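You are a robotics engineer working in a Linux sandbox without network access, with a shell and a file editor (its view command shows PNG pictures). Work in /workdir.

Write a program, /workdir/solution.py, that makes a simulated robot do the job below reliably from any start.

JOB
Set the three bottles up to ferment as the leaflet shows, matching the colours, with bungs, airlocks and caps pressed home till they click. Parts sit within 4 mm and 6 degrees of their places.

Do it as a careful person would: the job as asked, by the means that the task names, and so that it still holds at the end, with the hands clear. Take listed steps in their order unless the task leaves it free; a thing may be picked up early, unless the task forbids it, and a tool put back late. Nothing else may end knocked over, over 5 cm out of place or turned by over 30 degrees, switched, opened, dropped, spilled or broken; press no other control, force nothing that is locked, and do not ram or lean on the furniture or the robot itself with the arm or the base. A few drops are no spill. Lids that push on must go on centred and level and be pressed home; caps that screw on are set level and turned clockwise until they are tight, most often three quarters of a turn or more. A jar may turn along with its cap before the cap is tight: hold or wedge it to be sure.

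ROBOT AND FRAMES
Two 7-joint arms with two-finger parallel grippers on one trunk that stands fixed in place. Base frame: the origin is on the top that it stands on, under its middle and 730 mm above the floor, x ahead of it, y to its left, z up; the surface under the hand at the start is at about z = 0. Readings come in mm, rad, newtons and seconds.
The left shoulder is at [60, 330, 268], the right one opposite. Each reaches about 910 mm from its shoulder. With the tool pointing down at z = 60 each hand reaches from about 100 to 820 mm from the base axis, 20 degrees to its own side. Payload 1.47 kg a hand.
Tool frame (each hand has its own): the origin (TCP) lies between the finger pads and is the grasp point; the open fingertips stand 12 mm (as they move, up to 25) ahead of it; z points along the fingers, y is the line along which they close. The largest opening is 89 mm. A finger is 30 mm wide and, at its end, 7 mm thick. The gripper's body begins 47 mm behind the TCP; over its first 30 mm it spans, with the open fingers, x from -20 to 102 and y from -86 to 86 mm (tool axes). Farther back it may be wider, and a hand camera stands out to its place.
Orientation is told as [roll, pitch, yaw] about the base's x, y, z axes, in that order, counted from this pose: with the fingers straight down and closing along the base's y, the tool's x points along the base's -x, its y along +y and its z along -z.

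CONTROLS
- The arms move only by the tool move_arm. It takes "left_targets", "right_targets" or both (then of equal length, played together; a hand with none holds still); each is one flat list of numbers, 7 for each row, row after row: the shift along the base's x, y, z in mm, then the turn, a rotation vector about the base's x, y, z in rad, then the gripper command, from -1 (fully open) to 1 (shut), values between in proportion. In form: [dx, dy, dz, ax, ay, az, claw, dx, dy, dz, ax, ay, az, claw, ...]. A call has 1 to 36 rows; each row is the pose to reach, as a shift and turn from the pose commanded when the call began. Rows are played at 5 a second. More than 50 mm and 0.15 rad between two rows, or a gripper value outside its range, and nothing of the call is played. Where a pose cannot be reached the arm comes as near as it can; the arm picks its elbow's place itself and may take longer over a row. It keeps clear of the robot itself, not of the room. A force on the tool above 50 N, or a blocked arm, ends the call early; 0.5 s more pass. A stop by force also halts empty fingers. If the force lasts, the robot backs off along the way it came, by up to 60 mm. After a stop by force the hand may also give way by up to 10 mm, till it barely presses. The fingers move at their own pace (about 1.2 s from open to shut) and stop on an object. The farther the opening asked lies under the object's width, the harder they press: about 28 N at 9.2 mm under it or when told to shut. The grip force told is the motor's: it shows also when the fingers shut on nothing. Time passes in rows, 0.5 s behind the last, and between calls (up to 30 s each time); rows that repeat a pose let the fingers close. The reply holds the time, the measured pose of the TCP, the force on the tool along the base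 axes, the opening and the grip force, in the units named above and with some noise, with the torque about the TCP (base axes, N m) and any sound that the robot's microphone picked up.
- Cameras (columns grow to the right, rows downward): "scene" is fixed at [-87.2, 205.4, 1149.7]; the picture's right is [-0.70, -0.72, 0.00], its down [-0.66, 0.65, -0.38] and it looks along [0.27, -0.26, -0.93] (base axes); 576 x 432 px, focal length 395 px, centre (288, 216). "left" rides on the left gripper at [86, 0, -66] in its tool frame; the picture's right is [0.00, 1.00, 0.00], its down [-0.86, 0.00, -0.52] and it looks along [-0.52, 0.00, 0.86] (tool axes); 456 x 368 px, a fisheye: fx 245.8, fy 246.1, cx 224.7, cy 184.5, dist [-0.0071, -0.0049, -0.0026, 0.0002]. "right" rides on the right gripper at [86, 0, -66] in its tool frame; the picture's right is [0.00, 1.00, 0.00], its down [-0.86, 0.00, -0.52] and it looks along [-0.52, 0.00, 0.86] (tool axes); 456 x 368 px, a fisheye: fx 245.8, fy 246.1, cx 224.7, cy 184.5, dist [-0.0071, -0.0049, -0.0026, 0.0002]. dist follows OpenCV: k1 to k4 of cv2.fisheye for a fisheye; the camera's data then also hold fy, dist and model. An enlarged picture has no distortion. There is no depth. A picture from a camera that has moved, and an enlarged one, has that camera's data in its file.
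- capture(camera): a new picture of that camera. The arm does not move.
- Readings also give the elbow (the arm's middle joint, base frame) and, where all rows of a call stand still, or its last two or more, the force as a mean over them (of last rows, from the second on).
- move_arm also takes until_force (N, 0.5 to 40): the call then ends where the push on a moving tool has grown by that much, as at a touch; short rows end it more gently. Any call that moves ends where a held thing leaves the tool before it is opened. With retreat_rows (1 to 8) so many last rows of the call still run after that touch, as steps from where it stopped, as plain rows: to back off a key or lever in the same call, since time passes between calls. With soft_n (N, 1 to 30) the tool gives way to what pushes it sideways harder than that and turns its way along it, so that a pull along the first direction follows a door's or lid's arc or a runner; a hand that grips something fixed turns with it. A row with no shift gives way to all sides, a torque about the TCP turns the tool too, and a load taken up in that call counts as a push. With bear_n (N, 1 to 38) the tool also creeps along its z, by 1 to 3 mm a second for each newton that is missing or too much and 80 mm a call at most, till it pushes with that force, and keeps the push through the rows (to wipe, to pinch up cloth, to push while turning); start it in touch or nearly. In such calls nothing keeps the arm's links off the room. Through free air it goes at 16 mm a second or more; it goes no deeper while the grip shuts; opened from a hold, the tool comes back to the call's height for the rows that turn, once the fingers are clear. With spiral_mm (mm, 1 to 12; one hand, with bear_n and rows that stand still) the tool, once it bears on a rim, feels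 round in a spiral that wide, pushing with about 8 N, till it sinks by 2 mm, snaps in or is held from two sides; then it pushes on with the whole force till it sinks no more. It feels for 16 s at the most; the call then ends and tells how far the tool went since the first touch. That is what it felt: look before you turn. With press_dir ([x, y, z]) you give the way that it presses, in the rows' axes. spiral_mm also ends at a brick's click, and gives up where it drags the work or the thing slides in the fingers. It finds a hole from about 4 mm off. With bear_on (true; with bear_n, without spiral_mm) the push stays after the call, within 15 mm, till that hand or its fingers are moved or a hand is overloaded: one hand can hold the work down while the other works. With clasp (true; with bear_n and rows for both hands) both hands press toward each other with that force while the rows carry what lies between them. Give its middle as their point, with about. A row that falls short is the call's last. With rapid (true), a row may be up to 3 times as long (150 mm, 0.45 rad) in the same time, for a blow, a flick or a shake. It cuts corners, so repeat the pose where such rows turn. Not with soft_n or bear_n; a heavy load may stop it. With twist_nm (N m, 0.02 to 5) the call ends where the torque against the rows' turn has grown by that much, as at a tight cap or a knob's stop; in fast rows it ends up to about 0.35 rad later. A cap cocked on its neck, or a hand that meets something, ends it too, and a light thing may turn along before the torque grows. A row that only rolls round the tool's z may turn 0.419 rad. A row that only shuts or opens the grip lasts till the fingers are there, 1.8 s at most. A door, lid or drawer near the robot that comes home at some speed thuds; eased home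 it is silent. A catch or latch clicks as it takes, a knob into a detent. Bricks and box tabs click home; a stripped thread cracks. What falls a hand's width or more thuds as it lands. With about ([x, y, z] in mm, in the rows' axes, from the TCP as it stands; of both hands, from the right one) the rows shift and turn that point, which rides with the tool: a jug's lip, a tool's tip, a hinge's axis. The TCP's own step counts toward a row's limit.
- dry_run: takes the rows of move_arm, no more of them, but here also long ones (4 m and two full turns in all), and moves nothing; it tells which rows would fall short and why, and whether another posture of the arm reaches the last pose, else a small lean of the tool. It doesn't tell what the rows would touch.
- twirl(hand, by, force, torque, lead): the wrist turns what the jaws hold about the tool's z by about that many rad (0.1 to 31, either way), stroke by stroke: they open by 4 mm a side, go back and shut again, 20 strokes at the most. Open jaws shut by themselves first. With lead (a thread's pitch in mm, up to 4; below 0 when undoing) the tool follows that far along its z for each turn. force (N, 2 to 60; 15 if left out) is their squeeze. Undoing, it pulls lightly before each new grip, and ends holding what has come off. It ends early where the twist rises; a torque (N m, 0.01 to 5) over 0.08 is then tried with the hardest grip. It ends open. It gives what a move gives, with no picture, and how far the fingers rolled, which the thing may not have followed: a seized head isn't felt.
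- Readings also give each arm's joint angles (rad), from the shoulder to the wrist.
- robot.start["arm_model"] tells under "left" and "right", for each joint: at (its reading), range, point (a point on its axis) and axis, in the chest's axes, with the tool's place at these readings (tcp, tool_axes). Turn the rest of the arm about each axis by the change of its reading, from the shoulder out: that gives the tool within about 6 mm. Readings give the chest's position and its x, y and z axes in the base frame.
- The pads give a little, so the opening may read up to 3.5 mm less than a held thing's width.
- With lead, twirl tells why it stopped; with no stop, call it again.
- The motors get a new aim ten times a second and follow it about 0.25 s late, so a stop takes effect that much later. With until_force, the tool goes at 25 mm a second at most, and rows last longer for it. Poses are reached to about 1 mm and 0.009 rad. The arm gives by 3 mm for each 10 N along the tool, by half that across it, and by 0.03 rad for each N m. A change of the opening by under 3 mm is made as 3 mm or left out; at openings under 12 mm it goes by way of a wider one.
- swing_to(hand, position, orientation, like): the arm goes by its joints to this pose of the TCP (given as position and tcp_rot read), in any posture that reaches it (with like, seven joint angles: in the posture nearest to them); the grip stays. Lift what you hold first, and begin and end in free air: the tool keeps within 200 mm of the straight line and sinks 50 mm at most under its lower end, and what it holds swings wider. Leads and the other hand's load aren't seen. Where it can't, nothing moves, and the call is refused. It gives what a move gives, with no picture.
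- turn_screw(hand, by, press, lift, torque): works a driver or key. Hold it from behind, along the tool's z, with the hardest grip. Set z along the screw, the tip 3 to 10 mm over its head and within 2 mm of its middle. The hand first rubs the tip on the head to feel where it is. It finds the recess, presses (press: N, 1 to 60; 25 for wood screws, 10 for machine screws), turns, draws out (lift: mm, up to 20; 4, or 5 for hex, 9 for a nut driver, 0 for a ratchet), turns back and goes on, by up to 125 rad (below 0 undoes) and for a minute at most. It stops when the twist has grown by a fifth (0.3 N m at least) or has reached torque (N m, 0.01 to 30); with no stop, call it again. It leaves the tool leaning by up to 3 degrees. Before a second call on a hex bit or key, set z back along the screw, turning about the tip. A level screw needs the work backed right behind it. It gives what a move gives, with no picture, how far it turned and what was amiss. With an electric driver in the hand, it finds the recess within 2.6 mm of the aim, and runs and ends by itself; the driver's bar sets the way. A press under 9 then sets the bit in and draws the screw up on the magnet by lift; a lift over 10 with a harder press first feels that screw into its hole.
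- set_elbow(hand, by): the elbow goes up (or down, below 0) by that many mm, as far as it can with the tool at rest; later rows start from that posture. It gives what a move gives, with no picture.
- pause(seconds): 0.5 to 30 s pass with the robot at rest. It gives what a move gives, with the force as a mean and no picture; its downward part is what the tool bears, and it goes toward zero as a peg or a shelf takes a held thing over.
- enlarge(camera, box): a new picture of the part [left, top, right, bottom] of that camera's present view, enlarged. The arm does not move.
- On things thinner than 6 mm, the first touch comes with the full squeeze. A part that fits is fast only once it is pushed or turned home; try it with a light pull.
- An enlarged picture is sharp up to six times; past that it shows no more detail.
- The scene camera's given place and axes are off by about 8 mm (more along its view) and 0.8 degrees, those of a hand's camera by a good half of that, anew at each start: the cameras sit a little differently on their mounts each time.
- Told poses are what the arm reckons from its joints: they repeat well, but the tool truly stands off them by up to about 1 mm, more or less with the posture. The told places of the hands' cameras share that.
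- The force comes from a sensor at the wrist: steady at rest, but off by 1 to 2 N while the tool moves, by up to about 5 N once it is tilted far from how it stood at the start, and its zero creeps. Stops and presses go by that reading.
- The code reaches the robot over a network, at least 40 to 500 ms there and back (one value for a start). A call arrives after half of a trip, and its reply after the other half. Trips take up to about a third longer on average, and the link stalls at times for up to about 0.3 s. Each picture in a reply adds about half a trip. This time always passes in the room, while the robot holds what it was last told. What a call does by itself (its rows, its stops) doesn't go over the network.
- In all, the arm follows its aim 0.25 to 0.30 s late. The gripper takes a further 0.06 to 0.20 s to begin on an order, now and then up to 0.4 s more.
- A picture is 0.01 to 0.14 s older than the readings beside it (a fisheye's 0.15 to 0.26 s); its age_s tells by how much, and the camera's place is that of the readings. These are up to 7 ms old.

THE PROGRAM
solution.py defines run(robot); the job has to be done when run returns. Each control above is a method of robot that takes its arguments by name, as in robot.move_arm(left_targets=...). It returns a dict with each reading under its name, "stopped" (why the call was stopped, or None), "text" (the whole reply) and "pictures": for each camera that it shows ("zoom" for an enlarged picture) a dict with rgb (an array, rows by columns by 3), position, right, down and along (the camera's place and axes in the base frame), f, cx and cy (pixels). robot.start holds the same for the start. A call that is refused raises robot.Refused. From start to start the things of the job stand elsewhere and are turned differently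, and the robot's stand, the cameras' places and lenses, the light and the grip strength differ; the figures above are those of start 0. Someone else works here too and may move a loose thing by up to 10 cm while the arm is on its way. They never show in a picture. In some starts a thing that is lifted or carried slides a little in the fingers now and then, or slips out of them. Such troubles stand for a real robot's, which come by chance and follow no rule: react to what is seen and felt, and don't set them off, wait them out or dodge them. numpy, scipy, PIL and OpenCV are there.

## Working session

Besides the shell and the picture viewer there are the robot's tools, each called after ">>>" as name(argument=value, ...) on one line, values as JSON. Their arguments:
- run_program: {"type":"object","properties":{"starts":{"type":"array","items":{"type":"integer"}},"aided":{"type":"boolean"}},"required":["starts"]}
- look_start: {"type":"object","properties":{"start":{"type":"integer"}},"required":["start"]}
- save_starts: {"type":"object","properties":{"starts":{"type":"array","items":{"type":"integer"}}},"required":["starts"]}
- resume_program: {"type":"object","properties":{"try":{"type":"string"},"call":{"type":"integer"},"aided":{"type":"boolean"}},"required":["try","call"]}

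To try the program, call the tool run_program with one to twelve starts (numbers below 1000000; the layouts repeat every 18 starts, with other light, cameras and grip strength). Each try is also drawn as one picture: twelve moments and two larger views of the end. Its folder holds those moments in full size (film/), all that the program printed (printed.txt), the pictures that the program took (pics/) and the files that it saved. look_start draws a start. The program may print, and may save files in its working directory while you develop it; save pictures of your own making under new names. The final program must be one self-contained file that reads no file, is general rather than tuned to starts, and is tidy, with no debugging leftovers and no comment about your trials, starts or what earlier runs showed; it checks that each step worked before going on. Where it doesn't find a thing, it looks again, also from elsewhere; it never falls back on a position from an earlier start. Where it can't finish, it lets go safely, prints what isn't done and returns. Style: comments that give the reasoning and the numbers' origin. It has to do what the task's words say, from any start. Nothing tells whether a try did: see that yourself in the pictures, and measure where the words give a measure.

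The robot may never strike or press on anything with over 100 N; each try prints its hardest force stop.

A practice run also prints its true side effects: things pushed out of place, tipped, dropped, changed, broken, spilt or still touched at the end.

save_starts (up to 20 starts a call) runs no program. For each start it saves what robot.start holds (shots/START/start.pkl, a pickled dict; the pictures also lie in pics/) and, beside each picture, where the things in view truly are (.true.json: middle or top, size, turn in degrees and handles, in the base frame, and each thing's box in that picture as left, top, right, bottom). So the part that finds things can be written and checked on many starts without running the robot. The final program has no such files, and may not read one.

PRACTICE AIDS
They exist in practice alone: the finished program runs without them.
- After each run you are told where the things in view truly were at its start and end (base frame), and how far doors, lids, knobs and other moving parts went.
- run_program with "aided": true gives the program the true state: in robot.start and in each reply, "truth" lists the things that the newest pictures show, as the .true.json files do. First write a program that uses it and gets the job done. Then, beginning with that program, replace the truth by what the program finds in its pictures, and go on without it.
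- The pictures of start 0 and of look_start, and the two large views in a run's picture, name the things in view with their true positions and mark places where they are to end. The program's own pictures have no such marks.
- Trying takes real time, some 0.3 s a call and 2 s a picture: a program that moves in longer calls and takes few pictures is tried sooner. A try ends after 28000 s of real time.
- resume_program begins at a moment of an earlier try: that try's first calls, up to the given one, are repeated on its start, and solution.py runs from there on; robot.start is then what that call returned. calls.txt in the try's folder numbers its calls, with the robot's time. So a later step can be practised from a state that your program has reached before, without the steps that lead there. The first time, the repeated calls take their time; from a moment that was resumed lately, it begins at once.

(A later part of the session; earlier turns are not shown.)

```bash
cd /workdir && ls && wc -l src/*.py && cat build.py && cat src/a_base.py src/b_things.py
```

```text
__pycache__
build.py
cam0.py
col0.py
dl.py
exp.py
fit0.py
kin0.py
lib0.py
m1.py
mont.py
mounts.pkl
ovl.py
pics
prog.py
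runs
shots
show.sh
shw.py
solution.py
src
start0
stl.py
sup.py
t1.py
t10.py
t11.py
t2.py
t3.py
t4.py
t5.py
t6.py
t7.py
t8.py
t9.py
tail_col.py
tail_dev.py
tail_dry.py
v
   94 src/a_base.py
  189 src/b_things.py
  251 src/c_view.py
  274 src/d_arm.py
  151 src/e_world.py
  267 src/f_find.py
  347 src/g_plan.py
  168 src/h_look.py
  284 src/i_job.py
 2025 total
import sys,glob
s=''.join(open(f).read() for f in sorted(glob.glob('/workdir/src/*.py'))).rstrip()+'\n'
open('/workdir/prog.py','w').write(s)
if len(sys.argv)>1 and sys.argv[1]!='final': s+='\n\n'+open(sys.argv[1]).read()
if len(sys.argv)>1: open('/workdir/solution.py','w').write(s)
"""Set three bottles up to ferment, in the leaflet's order.

The hand cameras survey the top and are calibrated on the tray's rings. Every part is a
solid of revolution, so it is found by its colour in several views and then measured by
fitting its outline. Each part is picked with a grasp that a clearance model allows,
measured again in the fingers together with its seat, lowered till it touches, and, if it
is a push fit, pressed with the fingertips till it clicks.

Lengths are in mm, forces in N, angles in rad unless degrees are named. Sizes of things
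were measured in enlarged pictures; sizes of the hand come from its description and from
pictures that one hand took of the other.
"""
from dataclasses import dataclass, field, replace
from functools import lru_cache
from itertools import permutations, product

import cv2
import numpy as np
from scipy.spatial.transform import Rotation

UP = np.array([0.0, 0.0, 1.0])
DEGREE = np.pi / 180


class Mishap(Exception):
    """A step did not work; the top has to be looked at again before going on."""


# ---------------------------------------------------------------------------- geometry

def length(v):
    return np.sqrt(np.einsum("...i,...i", v, v))


def unit(v):
    return v / np.maximum(length(v), 1e-9)[..., None]


def wrap(angle):
    return (angle + np.pi) % (2 * np.pi) - np.pi


def turn(vector):
    """The rotation matrix of a rotation vector."""
    return Rotation.from_rotvec(vector).as_matrix()


def turn_between(a, b):
    """The rotation vector that takes the axes a to the axes b."""
    return Rotation.from_matrix(b @ np.swapaxes(a, -1, -2)).as_rotvec()


def angle_between(a, b):
    return np.arccos(np.clip(np.sum(a * b, axis=-1), -1, 1))


def level(heading):
    """The level unit vector with this heading."""
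    return np.stack([np.cos(heading), np.sin(heading), np.zeros_like(heading)], -1)


def heading_of(v):
    return np.arctan2(v[..., 1], v[..., 0])


def axes_round(axis):
    """Some right-handed axes, as columns, whose z is the given axis."""
    x = unit(np.cross(axis, UP if abs(axis[2]) < 0.9 else [0.0, 1.0, 0.0]))
    return np.column_stack([x, np.cross(axis, x), axis])


def tool_axes(heading, tilt):
    """Tool axes, as columns, with the fingers closing along a level line.

    The camera sits on the side that heading names. With tilt 0 the fingers point down;
    above 0 they lean toward that side, which lifts the camera.
    """
    heading, tilt = np.broadcast_arrays(np.asarray(heading, float), np.asarray(tilt, float))
    side, cos, sin = level(heading), np.cos(tilt)[..., None], np.sin(tilt)[..., None]
    x, z = side * cos + UP * sin, side * sin - UP * cos
    return np.stack([x, np.cross(z, x), z], -1)


def heading_and_tilt(axes):
    """The inverse of tool_axes."""
    heading = heading_of(axes[..., 1]) + np.pi / 2
    return wrap(heading), np.arctan2(np.sum(axes[..., 2] * level(heading), -1), -axes[..., 2, 2])


def grid(*values):
    """All combinations of the values, one flat array for each."""
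    return [a.ravel() for a in np.meshgrid(*values, indexing="ij")]


# ---------------------------------------------------------------------------- the things

class Shape:
    """A solid of revolution round z, given by its profile of (radius, height) corners."""

    def __init__(self, *corners):
        self.profile = np.array(corners, float)
        self.radius, self.length = self.profile.max(0)
        self.sides = np.roll(self.profile, -1, 0) - self.profile
        self.normals = unit(self.sides[:, ::-1] * [1, -1])
        # A raster of the section, four cells a mm and shrunk by one, tells what is inside.
        raster = np.zeros((int(self.length * 4) + 17, int(self.radius * 4) + 9), np.uint8)
        cv2.fillPoly(raster, [np.int32((self.profile + [0, 2]) * 64)], 1, shift=4)
        self.raster = cv2.erode(raster, np.ones((3, 3), np.uint8))

    def contains(self, points):
        rows, columns = self.raster.shape
        row = np.clip(np.round((points[..., 2] + 2) * 4), 0, rows - 1)
        column = np.minimum(np.round(np.hypot(points[..., 0], points[..., 1]) * 4), columns - 1)
        return self.raster[row.astype(int), column.astype(int)] > 0

    def outline(self, eye, gap=1.5):
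        """Points and normals of the outline that is seen from the eye, in the shape's frame."""
        out, bearing = np.hypot(*eye[:2]), heading_of(eye)
        found = []  # rows of radius, height, angle, radial normal, axial normal
        for i, (corner, side, normal) in enumerate(zip(self.profile, self.sides, self.normals)):
            if corner[0] > 0:  # a corner shows where just one of its two faces is in view
                angle = np.linspace(0, 2 * np.pi, int(6.3 * corner[0] / gap) + 4, endpoint=False)
                sight = np.column_stack([out * np.cos(angle - bearing), 0 * angle + eye[2]])
                before, after = (sight - corner) @ self.normals[i - 1], (sight - corner) @ normal
                shown = before * after < 0
                mixed = np.outer(abs(after), self.normals[i - 1]) + np.outer(abs(before), normal)
                found.append(np.column_stack([np.tile(corner, (len(angle), 1)), angle,
                                              unit(mixed)])[shown])
            if abs(normal[0]) > 1e-6 and corner[0] + side[0] / 2 > 0:  # a flank turns away
                cos = (corner[0] - normal[1] * (eye[2] - corner[1]) / normal[0]) / (out + 1e-6)
                if abs(cos) < 1:
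                    seen_length = np.linalg.norm(side) * out / np.hypot(out, eye[2] - corner[1])
                    count = int(seen_length / gap) + 1
                    share, sign = grid((np.arange(count) + 0.5) / count, [-1, 1])
                    found.append(np.column_stack([corner + np.outer(share, side),
                                                  bearing + sign * np.arccos(cos),
                                                  np.tile(normal, (2 * count, 1))]))
        radius, height, angle, radial, axial = np.vstack(found).T
        points = level(angle) * radius[:, None] + np.outer(height, UP)
        normals = level(angle) * radial[:, None] + np.outer(axial, UP)
        size = np.hypot(2 * self.radius, self.length)
        rays = points[:, None] + unit(eye - points)[:, None] * np.arange(-size, size, 2)[:, None]
        free = ~self.contains(rays).any(1)
        return points[free], normals[free]


class Panel:
    """A flat rectangle that reaches along z from the middle of its bottom edge."""

    def __init__(self, width, height):
        self.radius, self.length = width / 2, height

    def outline(self, eye, gap):
        x = np.arange(-self.radius, self.radius, 3 * gap)
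        z, side = grid(np.arange(0, self.length, 3 * gap), [-1, 1])
        normals = np.vstack([np.outer(0 * x - 1, UP), np.outer(side, [1, 0, 0])])
        return np.column_stack([np.append(x, side * self.radius), np.zeros(len(normals)),
                                np.append(0 * x, z)]), normals


def turned(*corners):
    """A solid shape from its outer corners, bottom first."""
    return Shape((0, corners[0][1]), *corners, (0, corners[-1][1]))


@dataclass(eq=False)
class Kind:
    name: str
    family: str
    shape: Shape
    cue: str           # its colour
    rim: str           # what marks its outline: its colour, "white" or "glass" (any edge)
    drums: tuple       # (radius, from, to) of cylinders that enclose it
    showy: tuple = ()  # the stretch of its axis that has the colour
    grips: tuple = ()  # (radius, height, how far the fingertips reach past), the best first


def bottle_kind(wine, neck):
    # The glass is frosted, so the wine's colour shows best round its surface.
    shape = turned((31, 0), (31, 95), (26.7, 111), (neck, 128), (neck, 150))
    return Kind(f"{wine} bottle", "bottle", shape, wine, "glass",
                ((31, 0, 113), (26, 113, 125), (neck, 125, 150)), (74, 98), ((neck, 141, 9),))


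def bung_kind(colour, head):
    shape = turned((head - 4.5, 0), (head - 3.2, 5), (head - 3.2, 14), (head, 14), (head, 30))
    return Kind(f"{colour} bung", "bung", shape, colour, colour,
                ((head - 3.2, 0, 14), (head, 14, 30)), (0, 30), ((head, 22, 6),))


# The leaflet's colours, from the tray's left end to its right.
COLOURS = ("purple", "yellow", "green")
BOTTLES = [bottle_kind("plum", 19), bottle_kind("cider", 16.7), bottle_kind("gooseberry", 14.8)]
BUNGS = [bung_kind("purple", 19), bung_kind("yellow", 17), bung_kind("green", 15)]
AIRLOCK = Kind("airlock", "airlock",
               turned((2.6, 0), (4.3, 3), (4.3, 22), (12, 22), (16, 26), (16, 77)),
               "white", "white", ((4.3, 0, 22), (16, 22, 77)), (22, 77),
               (*((16, height, 7) for height in (60, 50, 69, 40, 32)), (4.3, 5, 5)))
FLOAT = Kind("float", "float", turned((11, 0), (11, 47)), "blue", "blue", ((11, 0, 47),), (0, 47),
             ((11, 42, 5), (11, 24, 6), (11, 8, 6)))
CAP = Kind("cap", "cap", turned((19.3, 0), (19.3, 15)), "red", "red", ((19.3, 0, 15),), (0, 15),
           ((19.3, 8, 5),))
THERMOMETER = Kind("thermometer", "thermometer",
                   turned((3, 0), (5, 3), (5, 125), (7, 125), (7, 143)), "white", "glass",
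                   ((5, 0, 125), (7, 125, 143)), (30, 121), ((7, 135, 7), (5, 95, 3)))
RINGS = [Kind(f"{colour} ring", "ring",
              Shape((32.1, 0), (37.9, 0), (37.9, 25), (35.1, 25), (32.1, 22)), colour, colour,
              ((37.9, 0, 25),)) for colour in COLOURS]
# Only the socket's top face shines; its side looks like the wood.
SOCKET = Kind("socket", "socket", Shape((7.4, 0), (10.6, 0), (10.6, 0.2), (7.4, 0.2)),
              "yellow", "glass", ((10.6, -34, 0),))
LEAFLET = Kind("leaflet", "leaflet", Panel(420, 297), "white", "white", ((210, 0, 297),))

TRAY_TOP = 18.0
RING_PITCH = 105.0
SOCKET_TOP = 52.0


@dataclass
class Seat:
    """Heights of a part's bottom end on its way into its place."""
    entry: float    # where it would stand on the rim, if it missed the hole
    release: float  # where it is let go
    home: float
    tolerance: float  # how far off the middle its chamfers still lead it in
    clicks: bool = False


# A push fit rests 1 to 2 mm over its home. The fingers cannot follow a float into the
# airlock, so it sinks the last 15 mm by itself.
SEATS = {"bottle": Seat(43, 18, 18, 3), "bung": Seat(168, 155, 154, 1.5, True),
         "airlock": Seat(184, 163, 162, 2.5, True), "float": Seat(239, 204, 189, 2),
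         "cap": Seat(239, 232, 230, 1, True), "thermometer": Seat(SOCKET_TOP, 18, 18, 2)}


@dataclass(eq=False)
class Part:
    """A thing of some kind: the middle of its bottom end, and its axis toward the top end."""
    kind: Kind
    origin: np.ndarray
    axis: np.ndarray = field(default_factory=UP.copy)
    vetted: bool = False  # it is known not to be in the way of the steps before its own
    detours: int = 0      # how often it has been moved aside
    pressed: bool = False  # it has clicked

    def at(self, height):
        return self.origin + self.axis * height

    @property
    def middle(self):
        return self.at(self.kind.shape.length / 2)

    @property
    def heights(self):
        """Those of its lowest and its highest point."""
        spread = np.sqrt(max(0, 1 - self.axis[2] ** 2))
        ends = [self.at(height)[2] + side * radius * spread for radius, *span in self.kind.drums
                for height in span for side in (-1, 1)]
        return min(ends), max(ends)

    def moved(self, shift=(0, 0, 0), twist=(0, 0, 0)):
        """The same thing shifted, and turned round its middle."""
        axis = turn(twist) @ self.axis
        origin = self.middle + shift - axis * self.kind.shape.length / 2
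        return replace(self, origin=origin, axis=axis)

    def into(self, position, axes):
        """The same thing as told in a tool's frame."""
        return replace(self, origin=(self.origin - position) @ axes, axis=self.axis @ axes)

    def out_of(self, position, axes):
        """The inverse of into."""
        return replace(self, origin=position + axes @ self.origin, axis=axes @ self.axis)

    def balls(self, margin):
        """Balls round its drums, for a thing that is carried."""
        out = []
        for radius, low, high in self.kind.drums:
            inset = min(radius * 0.6, (high - low) / 2)
            out += balls_on_line(self.at(low + inset), self.at(high - inset), radius, margin)
        return np.array(out)
```

```bash
cd /workdir && cat src/c_view.py src/d_arm.py
```

```text
# ---------------------------------------------------------------------------- pictures

# Hue, its spread (degrees) and the least saturation of each colour, once the picture has
# been divided by the grey of the bare top.
HUES = {"purple": (288, 22, 0.25), "yellow": (46, 9, 0.5), "green": (116, 24, 0.25),
        "red": (6, 8, 0.3), "blue": (209, 14, 0.25), "wood": (24, 8, 0.35),
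        "plum": (338, 22, 0.15), "cider": (40, 7, 0.35), "gooseberry": (79, 14, 0.28)}
FAR = 1e4
COARSE = 4  # pixels to a cell of a picture's map of what hides what


def ramp(value, low, high):
    return np.clip((value - low) / (high - low), 0, 1)


def sample(image, pixels):
    """An image's values at many places, interpolated."""
    flat = np.float32(pixels).reshape(-1, 2)
    padded = np.zeros((-(-len(flat) // 1024) * 1024 or 1024, 2), np.float32)
    padded[:len(flat)] = flat
    out = cv2.remap(image, padded.reshape(-1, 1024, 2), None, cv2.INTER_LINEAR,
                    borderMode=cv2.BORDER_REPLICATE)
    return out.reshape(len(padded), -1)[:len(flat)].reshape(pixels.shape[:-1] + image.shape[2:])


class View:
    """A picture of a hand's camera (a fisheye) or an enlarged part of one (a pinhole)."""

    def __init__(self, picture, arm, robot_balls=None):
        self.rgb, self.arm, self.robot_balls = picture["rgb"], arm, robot_balls
        self.size = np.array(self.rgb.shape[1::-1])
        self.told_place = np.array(picture["position"], float)
        u, _, vt = np.linalg.svd(np.array([picture[k] for k in ("right", "down", "along")]).T)
        self.told_axes = u @ vt
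        self.focal = np.array([picture["f"], picture.get("fy", picture["f"])])
        self.centre = np.array([picture["cx"], picture["cy"]]) - 0.5
        self.bend = [*picture["dist"][::-1], 1] if picture.get("model") == "fisheye" else None
        self.maps, self.depth = {}, None
        self.remount(arm.mount)

    def remount(self, mount):
        self.eye = self.told_place + self.told_axes @ mount[:3]
        self.axes = self.told_axes @ turn(mount[3:])

    def project(self, points):
        seen = (points - self.eye) @ self.axes
        if self.bend is None:
            return self.centre + self.focal * seen[..., :2] / np.maximum(seen[..., 2:], 1e-3)
        out = np.maximum(np.hypot(seen[..., :1], seen[..., 1:2]), 1e-9)
        angle = np.minimum(np.arctan2(out, seen[..., 2:]), 1.5)  # far outside the picture
        return self.centre + self.focal * seen[..., :2] / out * angle * np.polyval(self.bend,
                                                                                   angle ** 2)

    def holds(self, pixels, border=0):
        return ((pixels >= border) & (pixels <= self.size - 1 - border)).all(-1)

    @property
    def image(self):
        """The picture with the bare top at 1, which takes out the light's level and cast."""
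        if "image" not in self.maps:
            self.maps["image"] = cv2.GaussianBlur(np.float32(self.rgb / self.arm.grey), (0, 0), 0.8)
        return self.maps["image"]

    def cue(self, name):
        """How much each pixel looks like this, from 0 to 1."""
        if name not in self.maps:
            hue, saturation, value = cv2.split(cv2.cvtColor(self.image, cv2.COLOR_RGB2HSV))
            if name == "light":
                self.maps[name] = self.image.min(2)
            elif name == "white":
                lightness = value / self.top_light(saturation, value)
                self.maps[name] = ramp(lightness, 1.05, 1.3) * ramp(saturation, 0.36, 0.2)
            else:
                middle, spread, least = HUES[name]
                off = np.abs((hue - middle + 180) % 360 - 180)
                self.maps[name] = (ramp(off, 1.4 * spread, 0.8 * spread)
                                   * ramp(saturation, 0.6 * least, 1.2 * least))
        return self.maps[name]

    def top_light(self, saturation, value):
        """The brightness of the bare top round each pixel; it varies by a third over the top."""
        saturation, value = saturation[::COARSE, ::COARSE], value[::COARSE, ::COARSE]
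        blur = min(50 * self.focal[0] / self.eye[2] / COARSE, 40)  # 50 mm on the top
        bare = np.float32((saturation < 0.14) & (value > 0.6) & (self.depth > FAR / 2))
        light = value
        for _ in range(4):  # white things count less in each round
            light = ((cv2.GaussianBlur(np.minimum(value, 1.08 * light) * bare, (0, 0), blur) + 0.002)
                     / (cv2.GaussianBlur(bare, (0, 0), blur) + 0.002))
        return cv2.resize(light, tuple(self.size))

    def rays(self):
        """The direction of each cell of COARSE pixels."""
        cells = np.dstack(np.meshgrid(*[np.arange(0, n, COARSE) for n in self.size]))
        flat = (cells - self.centre) / self.focal
        out = np.maximum(np.linalg.norm(flat, axis=2, keepdims=True), 1e-9)
        angle = np.arctan(out) if self.bend is None else out / np.polyval(self.bend, out ** 2)
        return np.dstack([flat / out * np.sin(angle), np.cos(angle)]) @ self.axes.T

    def screen(self, balls, boxes=()):
        """Note how far each ray gets before it meets the robot or one of these things."""
        rays = np.float32(self.rays())
        balls = np.vstack([self.robot_balls, *balls])
        offsets, radii = balls[:, :3] - self.eye, balls[:, 3] + np.minimum(balls[:, 4], 6)
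        distances = np.linalg.norm(offsets, axis=1)
        self.depth = np.full(rays.shape[:2], FAR, np.float32)
        self.maps.pop("white", None)
        for offset, radius, distance in zip(np.float32(offsets), radii, distances):
            if distance > radius + 18:  # nearer ones are the camera's own housing
                self.depth[(rays @ offset > np.sqrt(distance ** 2 - radius ** 2))
                           & (self.depth > distance)] = distance
        for box in boxes:
            start, way = (self.eye - box.centre) @ box.axes, rays @ box.axes + 1e-9
            sides = np.stack([(-start - box.half) / way, (-start + box.half) / way])
            near, far = sides.min(0).max(2), sides.max(0).min(2)
            self.depth = np.float32(np.where((near < far) & (near > 0),
                                             np.minimum(near, self.depth), self.depth))
        if self.bend is not None:  # the fisheye's corners are black
            self.depth[rays @ self.axes[:, 2] < np.cos(58 * DEGREE)] = 0

    def shows(self, points, pixels, beyond=0):
        """Which points lie in the picture with nothing before them, nor so far beyond."""
        shown = self.holds(pixels, 4)
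        if self.depth is not None:
            column, row = np.int32(pixels[shown] / COARSE + 0.5).T
            distance = np.linalg.norm(points[shown] - self.eye, axis=-1)
            shown[shown] = self.depth[row, column] > distance + beyond
        return shown

    def edges(self, points, normals, cue, reach):
        """Look for an edge within reach (mm) across each point of an outline.

        Gives the edge's pixel, the picture's direction across it divided by the pixels per
        mm, and a weight from 0 (no edge) to 1.
        """
        pixels = self.project(points)
        tangents = unit(np.cross(normals, points - self.eye))
        along = unit(self.project(points + 0.1 * tangents) - pixels)
        across = along[:, ::-1] * [1, -1]
        scale = np.sum((self.project(points + 0.1 * normals) - pixels) * across, 1) * 10
        across, scale = across * np.sign(scale)[:, None], np.maximum(np.abs(scale), 1e-3)
        half = int(np.ceil(reach * np.median(scale))) + 4
        offsets = np.arange(-half, half + 1)
        line = pixels[:, None] + across[:, None] * offsets[:, None]
        colours = sum(sample(self.image, line + along[:, None] * a) for a in (-1.5, 0, 1.5)) / 3
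        strength = np.linalg.norm(colours[:, 4:-2] - colours[:, 2:-4], axis=2)
        if cue == "white":
            light = colours.min(2)
            strength = np.maximum(light[:, 2:-4] - light[:, 4:-2], 0)
        elif cue == "glass":
            strength = strength * 2.5
        else:  # a change of colour counts only where the thing's own colour ends
            own = sample(self.cue(cue), line)
            strength = strength * np.maximum(own[:, :-6] - own[:, 6:], 0)
        offsets = offsets[3:-3]
        best = np.argmax(strength * np.exp(-(offsets / half) ** 2), 1).clip(1, len(offsets) - 2)
        left, peak, right = (strength[np.arange(len(points)), best + k] for k in (-1, 0, 1))
        fine = np.clip((left - right) / np.minimum(2 * (left - 2 * peak + right), -1e-9), -0.5, 0.5)
        return (pixels + across * (offsets[best] + fine)[:, None], across / scale[:, None],
                np.minimum(peak / 0.08, 1))


def top_grey(views):
    """The colour of the bare top: the median over the middle of the work place."""
    x, y = grid(np.arange(150, 600, 10), np.arange(-350, 550, 10))
    colours = []
    for view in views:
        pixels = view.project(np.column_stack([x, y, 0 * x]))
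        colours.append(sample(view.rgb, pixels[view.holds(pixels, 40)]))
    return np.median(np.vstack(colours), 0)


def adjust(misses, weights, state, spread, tolerance):
    """One robust Gauss-Newton step; the state is drawn to 0 with the given spreads."""
    miss = misses(state)
    slope = np.column_stack([(misses(state + 1e-3 * step) - miss) * 1e3
                             for step in np.diag(spread)])
    change = np.zeros(len(state))
    for _ in range(6):
        weight = weights / (1 + ((miss + slope @ change) / tolerance) ** 2) ** 2
        change = np.linalg.solve(slope.T @ (slope * weight[:, None]) + np.eye(len(state)),
                                 -slope.T @ (weight * miss) - state / spread)
    return state + change * spread


def sight_outline(part, view, reach, cue=None):
    """The part's outline in its own frame, and the edges that the view shows along it."""
    axes = axes_round(part.axis)
    gap = max(1.5, 1.5 * np.linalg.norm(view.eye - part.middle) / view.focal[0])
    points, normals = part.kind.shape.outline((view.eye - part.origin) @ axes, gap)
    points, normals = part.origin + points @ axes.T, normals @ axes.T
    shown = view.shows(points, view.project(points))
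    if shown.sum() < 5:
        return None
    return (points[shown], *view.edges(points[shown], normals[shown], cue or part.kind.rim, reach))


def fit(part, views, shift, twist=0.0, reaches=(4, 2, 1), cue=None, axes=np.eye(3)):
    """Move a part so that its outline lies on the edges in the views.

    shift (mm) and twist (rad) tell how far off it may be along and round the given axes.
    Gives the part, and the share of its outline that lies on an edge.
    """
    spread = np.concatenate([np.ones(3) * shift, np.ones(3) * twist]) + 1e-6
    state, middle = np.zeros(6), part.middle

    def misses(state):
        rotation, centre = turn(axes @ state[3:]), middle + axes @ state[:3]
        return np.concatenate([np.sum((view.project(centre + arms @ rotation.T) - pixels) * across, 1)
                               for view, arms, pixels, across, _ in seen])

    for reach in reaches:
        now, seen = part.moved(axes @ state[:3], axes @ state[3:]), []
        for view in views:
            if sighting := sight_outline(now, view, reach, cue):
                seen.append((view, (sighting[0] - now.middle) @ turn(axes @ state[3:]), *sighting[1:]))
        if not seen:
            return part, 0.0
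        weights = np.concatenate([s[-1] for s in seen])
        # Half a pixel is as near as an edge can be told; the model's own error is 0.3 mm.
        pixel = np.linalg.norm(np.vstack([s[3] for s in seen]), axis=1)
        state = adjust(misses, weights, state, spread, np.maximum(0.3 + pixel / 2, reach / 3))
    support = np.mean(weights / (1 + (misses(state) / (0.6 + pixel / 2)) ** 4))
    return part.moved(axes @ state[:3], axes @ state[3:]), support


def fit_mount(views, ring):
    """Fit the camera's mount and a ring's place to views from several sides and heights.

    Gives the mount, and the median distance of the edges from the outline.
    """
    start = views[0].arm.mount

    def misses(state):
        for view in views:
            view.remount(start + state[:6])
        return np.concatenate([np.sum((view.project(points + state[6:]) - pixels) * across, 1)
                               for view, points, pixels, across, _ in seen])

    spread = np.array([5] * 3 + [DEGREE] * 3 + [8, 8, 0.01])
    state = np.zeros(len(spread))
    for reach in (10, 8, 6, 4, 3, 2, 1, 1):
        seen = []
        for view in views:
            view.remount(start + state[:6])
            if sighting := sight_outline(ring.moved(state[6:]), view, reach):
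                seen.append((view, sighting[0] - state[6:], *sighting[1:]))
        weights = np.concatenate([s[-1] for s in seen])
        state = adjust(misses, weights, state, spread, max(0.25, reach / 4))
    return start + state[:6], np.median(np.abs(misses(state))[weights > 0.5])


# ---------------------------------------------------------------------------- the arms

FULL_OPENING = 89.0
REST_AXES = np.diag([-1.0, 1.0, -1.0])  # the tool's axes at roll = pitch = yaw = 0


def fingertip(opening):
    """How far the tips stand ahead of the TCP: 12 when open, more as the 55 mm links swing."""
    return np.sqrt(55 ** 2 - (opening / 2 - 9) ** 2) - 30


def balls_in_box(low, high, radius, margin):
    """Balls (x, y, z, radius, margin) that fill the skin of a box."""
    spans = [np.linspace(a + radius, b - radius, int(np.ceil((b - a) / radius / 1.6 - 0.25)))
             if b - a > 2 * radius else np.array([(a + b) / 2]) for a, b in zip(low, high)]
    centres = np.column_stack(grid(*spans))
    skin = ((centres == centres.min(0)) | (centres == centres.max(0))).any(1)
    return [(*centre, radius, margin) for centre in centres[skin]]


def balls_on_line(start, end, radius, margin):
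    count = int(np.linalg.norm(np.subtract(end, start)) / radius) + 2
    return [(*centre, radius, margin) for centre in np.linspace(start, end, count)]


# The margin that each ball wants round it grows with the distance from the fingertips,
# as does the error of its place. Housing, plug, camera and wrist, in the tool frame:
HAND_BODY = np.array(
    balls_in_box((-21, -50, -110), (30, 50, -47), 13, 7)
    + balls_in_box((-34, -46, -150), (36, 46, -100), 17, 8)
    + balls_in_box((-56, -17, -116), (-30, 17, -79), 10, 7)
    + balls_on_line((0, 0, -160), (0, 0, -255), 43, 10))
HAND_CAMERA = np.array(
    balls_in_box((76, -15, -89), (106, 15, -55), 10, 6)
    + balls_on_line((40, 0, -112), (85, 0, -85), 11, 6))


def finger_balls(opening):
    """Both fingers: a plate 30 wide and 7 thick, a boss behind it, and the links."""
    y, z = opening / 2, fingertip(opening)
    one = np.array(
        balls_in_box((-15, y, z - 37), (15, y + 7, z), 3.5, 1)
        + balls_on_line((0, y + 7, z - 16), (0, y + 9, z - 40), 7, 1.5)
        + balls_on_line((0, y + 16, z - 42), (0, y + 38, z - 74), 11, 4))
    return np.vstack([one, one * [1, -1, 1, 1, 1]])


def hand_balls(opening):
    return np.vstack([finger_balls(opening), HAND_BODY, HAND_CAMERA])


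def carried(balls, position, axes):
    """Balls of the tool frame at many poses: an array (pose, ball, 5)."""
    out = np.repeat(balls[None], len(position), 0)
    out[..., :3] = position[:, None] + balls[:, :3] @ np.swapaxes(axes, 1, 2)
    return out


class Chain:
    """The kinematics of one arm, from the model that the robot tells, for many postures."""

    def __init__(self, start, hand):
        model = start["arm_model"][hand]
        chest, axes = np.array(start["chest position"]), np.array(start["chest axes"])
        self.zero = np.array(model["at"])
        self.limits = np.array(model["range"])
        self.points = chest + np.array(model["point"]) @ axes
        self.directions = unit(np.array(model["axis"]) @ axes)
        self.tcp = chest + np.array(model["tcp"]) @ axes
        self.axes = (np.array(model["tool_axes"]) @ axes).T
        self.shoulder = self.points[0]
        self.foot = self.shoulder * [1, 1, 0]

    def forward(self, q):
        """TCP, tool axes, and each joint's point and direction."""
        rotation, shift = np.tile(np.eye(3), (len(q), 1, 1)), np.zeros((len(q), 3))
        points, directions = [], []
        for point, direction, angle in zip(self.points, self.directions, (q - self.zero).T):
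            points.append(rotation @ point + shift)
            directions.append(rotation @ direction)
            rotation = rotation @ turn(angle[:, None] * direction)
            shift = points[-1] - rotation @ point
        return (rotation @ self.tcp + shift, rotation @ self.axes,
                np.stack(points, 1), np.stack(directions, 1))

    def _improve(self, q, position, axes, free, spin):
        """One damped least-squares step; 300 mm of shift count as much as 1 rad."""
        tcp, now, points, directions = self.forward(q)
        rolls, z = directions, now[:, None, :, 2]
        if spin:
            miss = turn_between(now, axes)
        else:
            miss = np.cross(now[..., 2], axes[..., 2])
            rolls = directions - z * np.sum(directions * z, -1, keepdims=True)
        miss = np.hstack([(position - tcp) / 300, miss])
        slope = np.concatenate([np.cross(directions, tcp[:, None] - points) / 300, rolls], 2)
        slope = slope * np.array(free)[:, None]
        gram = np.swapaxes(slope, 1, 2) @ slope + 3e-4 * np.eye(6)
        step = (slope @ np.linalg.solve(gram, miss[..., None]))[..., 0]
        step /= np.maximum(1, np.abs(step).max(1, keepdims=True) / 0.4)
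        return q + step, np.linalg.norm(miss, axis=1) < 0.005

    def solve(self, position, axes):
        """The postures with the elbow straight up (third joint at 0), and which are valid."""
        wrist = position - 250 * axes[..., 2] - self.shoulder
        q = np.tile([0.0, 0.0, 0.0, 2.0, 0.0, 1.1, 0.0], (len(position), 1))
        q[:, 0] = heading_of(wrist) * np.sign(self.directions[0, 2])
        for _ in range(18):
            q, reached = self._improve(q, position, axes, [1, 1, 0, 1, 1, 1, 0], False)
        _, now, _, directions = self.forward(q)
        q[:, 6] = np.sum(turn_between(now, axes) * directions[:, 6], 1)
        q[:, 4] = wrap(q[:, 4])
        return q, reached & self.allows(q)

    def follow(self, q, position, axes):
        """The postures after a short straight move: the arm changes its joints least."""
        for _ in range(5):
            q, reached = self._improve(q, position, axes, [1] * 7, True)
        return q, reached & self.allows(q)

    def allows(self, q):
        """Clear of the joints' limits, and of full stretch, which the elbow has at 0.35 rad."""
        inside = (q > self.limits[:, 0] + 0.1) & (q < self.limits[:, 1] - 0.1)
        return inside.all(1) & (q[:, 3] > 0.7)

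    def strain(self, q):
        """A cost for postures near those bounds, where corrections may no longer fit in."""
        slack = np.minimum(q - self.limits[:, 0], self.limits[:, 1] - q).min(1)
        return 6 * np.maximum(0.45 - slack, 0) + 6 * np.maximum(1.2 - q[:, 3], 0)

    def link_balls(self, q):
        """Upper arm, forearm and wrist: an array (posture, ball, 5).

        The links are about 46 mm in radius, and step aside at the shoulder, the elbow and
        the wrist, along those joints' axes.
        """
        _, _, points, directions = self.forward(q)
        mirror = np.sign(self.directions[0, 2])
        shoulder, top, elbow, wrist, flange = (points[:, i] for i in (0, 2, 3, 4, 6))
        upper, fore = directions[:, 2] * mirror, directions[:, 4] * mirror
        aside = [directions[:, i] * mirror * step for i, step in ((1, 85), (3, -80), (5, -68))]
        corners = [shoulder, shoulder + aside[0], shoulder + aside[0] + 110 * upper,
                   top - 130 * upper, top - 40 * upper, elbow, elbow + aside[1],
                   wrist - 280 * fore + aside[1], wrist - 260 * fore, wrist - 180 * fore,
                   wrist - 110 * fore, wrist - 70 * fore + aside[2], wrist + aside[2], wrist,
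                   flange]
        centres = [c for a, b in zip(corners, corners[1:]) for c in (a, (a + b) / 2)]
        return np.dstack([np.stack(centres, 1), np.tile([48.0, 12.0], (len(q), len(centres), 1))])


class Link:
    """The robot, with its last readings and the sounds heard since they were last cleared."""

    def __init__(self, robot):
        self.robot, self.readings, self.sounds = robot, dict(robot.start), []

    def call(self, control, **arguments):
        try:
            reply = getattr(self.robot, control)(**arguments)
        except self.robot.Refused as refusal:
            raise Mishap(f"{control} was refused: {refusal}") from None
        self.readings.update(reply)
        if reply.get("heard"):
            self.sounds.append(str(reply["heard"]))
        return reply

    def clicked(self):
        return any(word in sound for sound in self.sounds for word in ("snap", "click"))


class Arm:
    """One arm with its hand and camera.

    Rows count from the commanded pose, round which the measured one plays by 0.6 mm, so
    the commanded pose is kept here.
    """

    def __init__(self, link, name):
        self.link, self.name = link, name
        self.chain = Chain(link.robot.start, name)
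        self.position, self.axes = self.measured()
        self.asked_opening = FULL_OPENING
        self.mount = np.zeros(6)  # the camera's error: shift and turn in its own axes
        self.grey = None          # the colour of the bare top in this camera
        self.load = None          # the part in the fingers, in the tool frame
        self.parked = None        # the posture in which it waits for the other arm
        self.way_out = None       # the height from which it has come down to a place
        self.still = False
        self.first_picture, self.first_pose = link.robot.start["pictures"][name], self.measured()

    def reading(self, key):
        return np.array(self.link.readings[f"{self.name}_{key}"], float)

    @property
    def posture(self):
        return self.reading("joint angles")

    @property
    def opening(self):
        return float(self.reading("width"))

    def measured(self):
        rotation = Rotation.from_euler("xyz", self.reading("tcp_rot")).as_matrix()
        return self.reading("position"), rotation @ REST_AXES

    def carried(self):
        """The load in the base frame."""
        return self.load.out_of(*self.measured())

    def camera(self):
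        """The data that a picture taken now would come with."""
        (position, axes), (first_position, first_axes) = self.measured(), self.first_pose
        rotation, first = axes @ first_axes.T, self.first_picture
        return {**first, **{key: rotation @ first[key] for key in ("right", "down", "along")},
                "position": position + rotation @ (first["position"] - first_position)}

    def rows(self, position, axes, step, hold):
        shift, twist = position - self.position, turn_between(self.axes, axes)
        count = int(max(np.linalg.norm(shift) / step, np.linalg.norm(twist) / 0.13)) + 1
        claw = float(np.clip(1 - 2 * self.asked_opening / FULL_OPENING, -1, 1))
        shares = [(i + 1) / count for i in range(count)] + [1] * hold
        return [float(v) for share in shares for v in (*shift * share, *twist * share, claw)]

    def move(self, position, axes=None, step=40, hold=0, until_force=None):
        """Go straight to a pose. Tells whether the way was cut short."""
        axes = self.axes if axes is None else axes
        step = max(step, np.linalg.norm(position - self.position) / 32)  # 36 rows at most
        arguments = {f"{self.name}_targets": self.rows(position, axes, step, hold)}
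        if until_force:
            arguments["until_force"] = until_force
        stopped = self.arrive(self.link.call("move_arm", **arguments), position, axes)
        self.still = hold > 1 and not stopped
        return stopped

    def arrive(self, reply, position, axes):
        """A stop sets the commanded pose to where the tool got."""
        self.position, self.axes = self.measured() if reply["stopped"] else (position, axes)
        self.still = False
        return bool(reply["stopped"])

    def settle(self):
        """Let the arm be still for longer than a picture's age."""
        if not self.still:
            self.move(self.position, hold=0)
            self.still = True

    def set_opening(self, opening):
        if opening != self.asked_opening:
            self.asked_opening = opening
            self.move(self.position)

    def swing(self, q, halvings=3):
        """Go to a posture by the joints, which leaves no doubt about elbow and wrist.

        A swing that is refused is made in halves, and in the end as a straight move.
        """
        position, axes = (a[0] for a in self.chain.forward(q[None])[:2])
        angles = Rotation.from_matrix(axes @ REST_AXES).as_euler("xyz")
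        try:
            reply = self.link.call("swing_to", hand=self.name, position=position.tolist(),
                                   orientation=angles.tolist(), like=q.tolist())
        except Mishap:
            if not halvings:
                return self.move(position, axes, step=25)
            return self.swing((self.posture + q) / 2, halvings - 1) or self.swing(q, halvings - 1)
        return self.arrive(reply, position, axes)

    def balls(self):
        """The whole arm as it stands, without its load."""
        position, axes = self.measured()
        hand = carried(hand_balls(self.opening), position[None], axes[None])
        return np.vstack([hand[0], self.chain.link_balls(self.posture[None])[0]])
```

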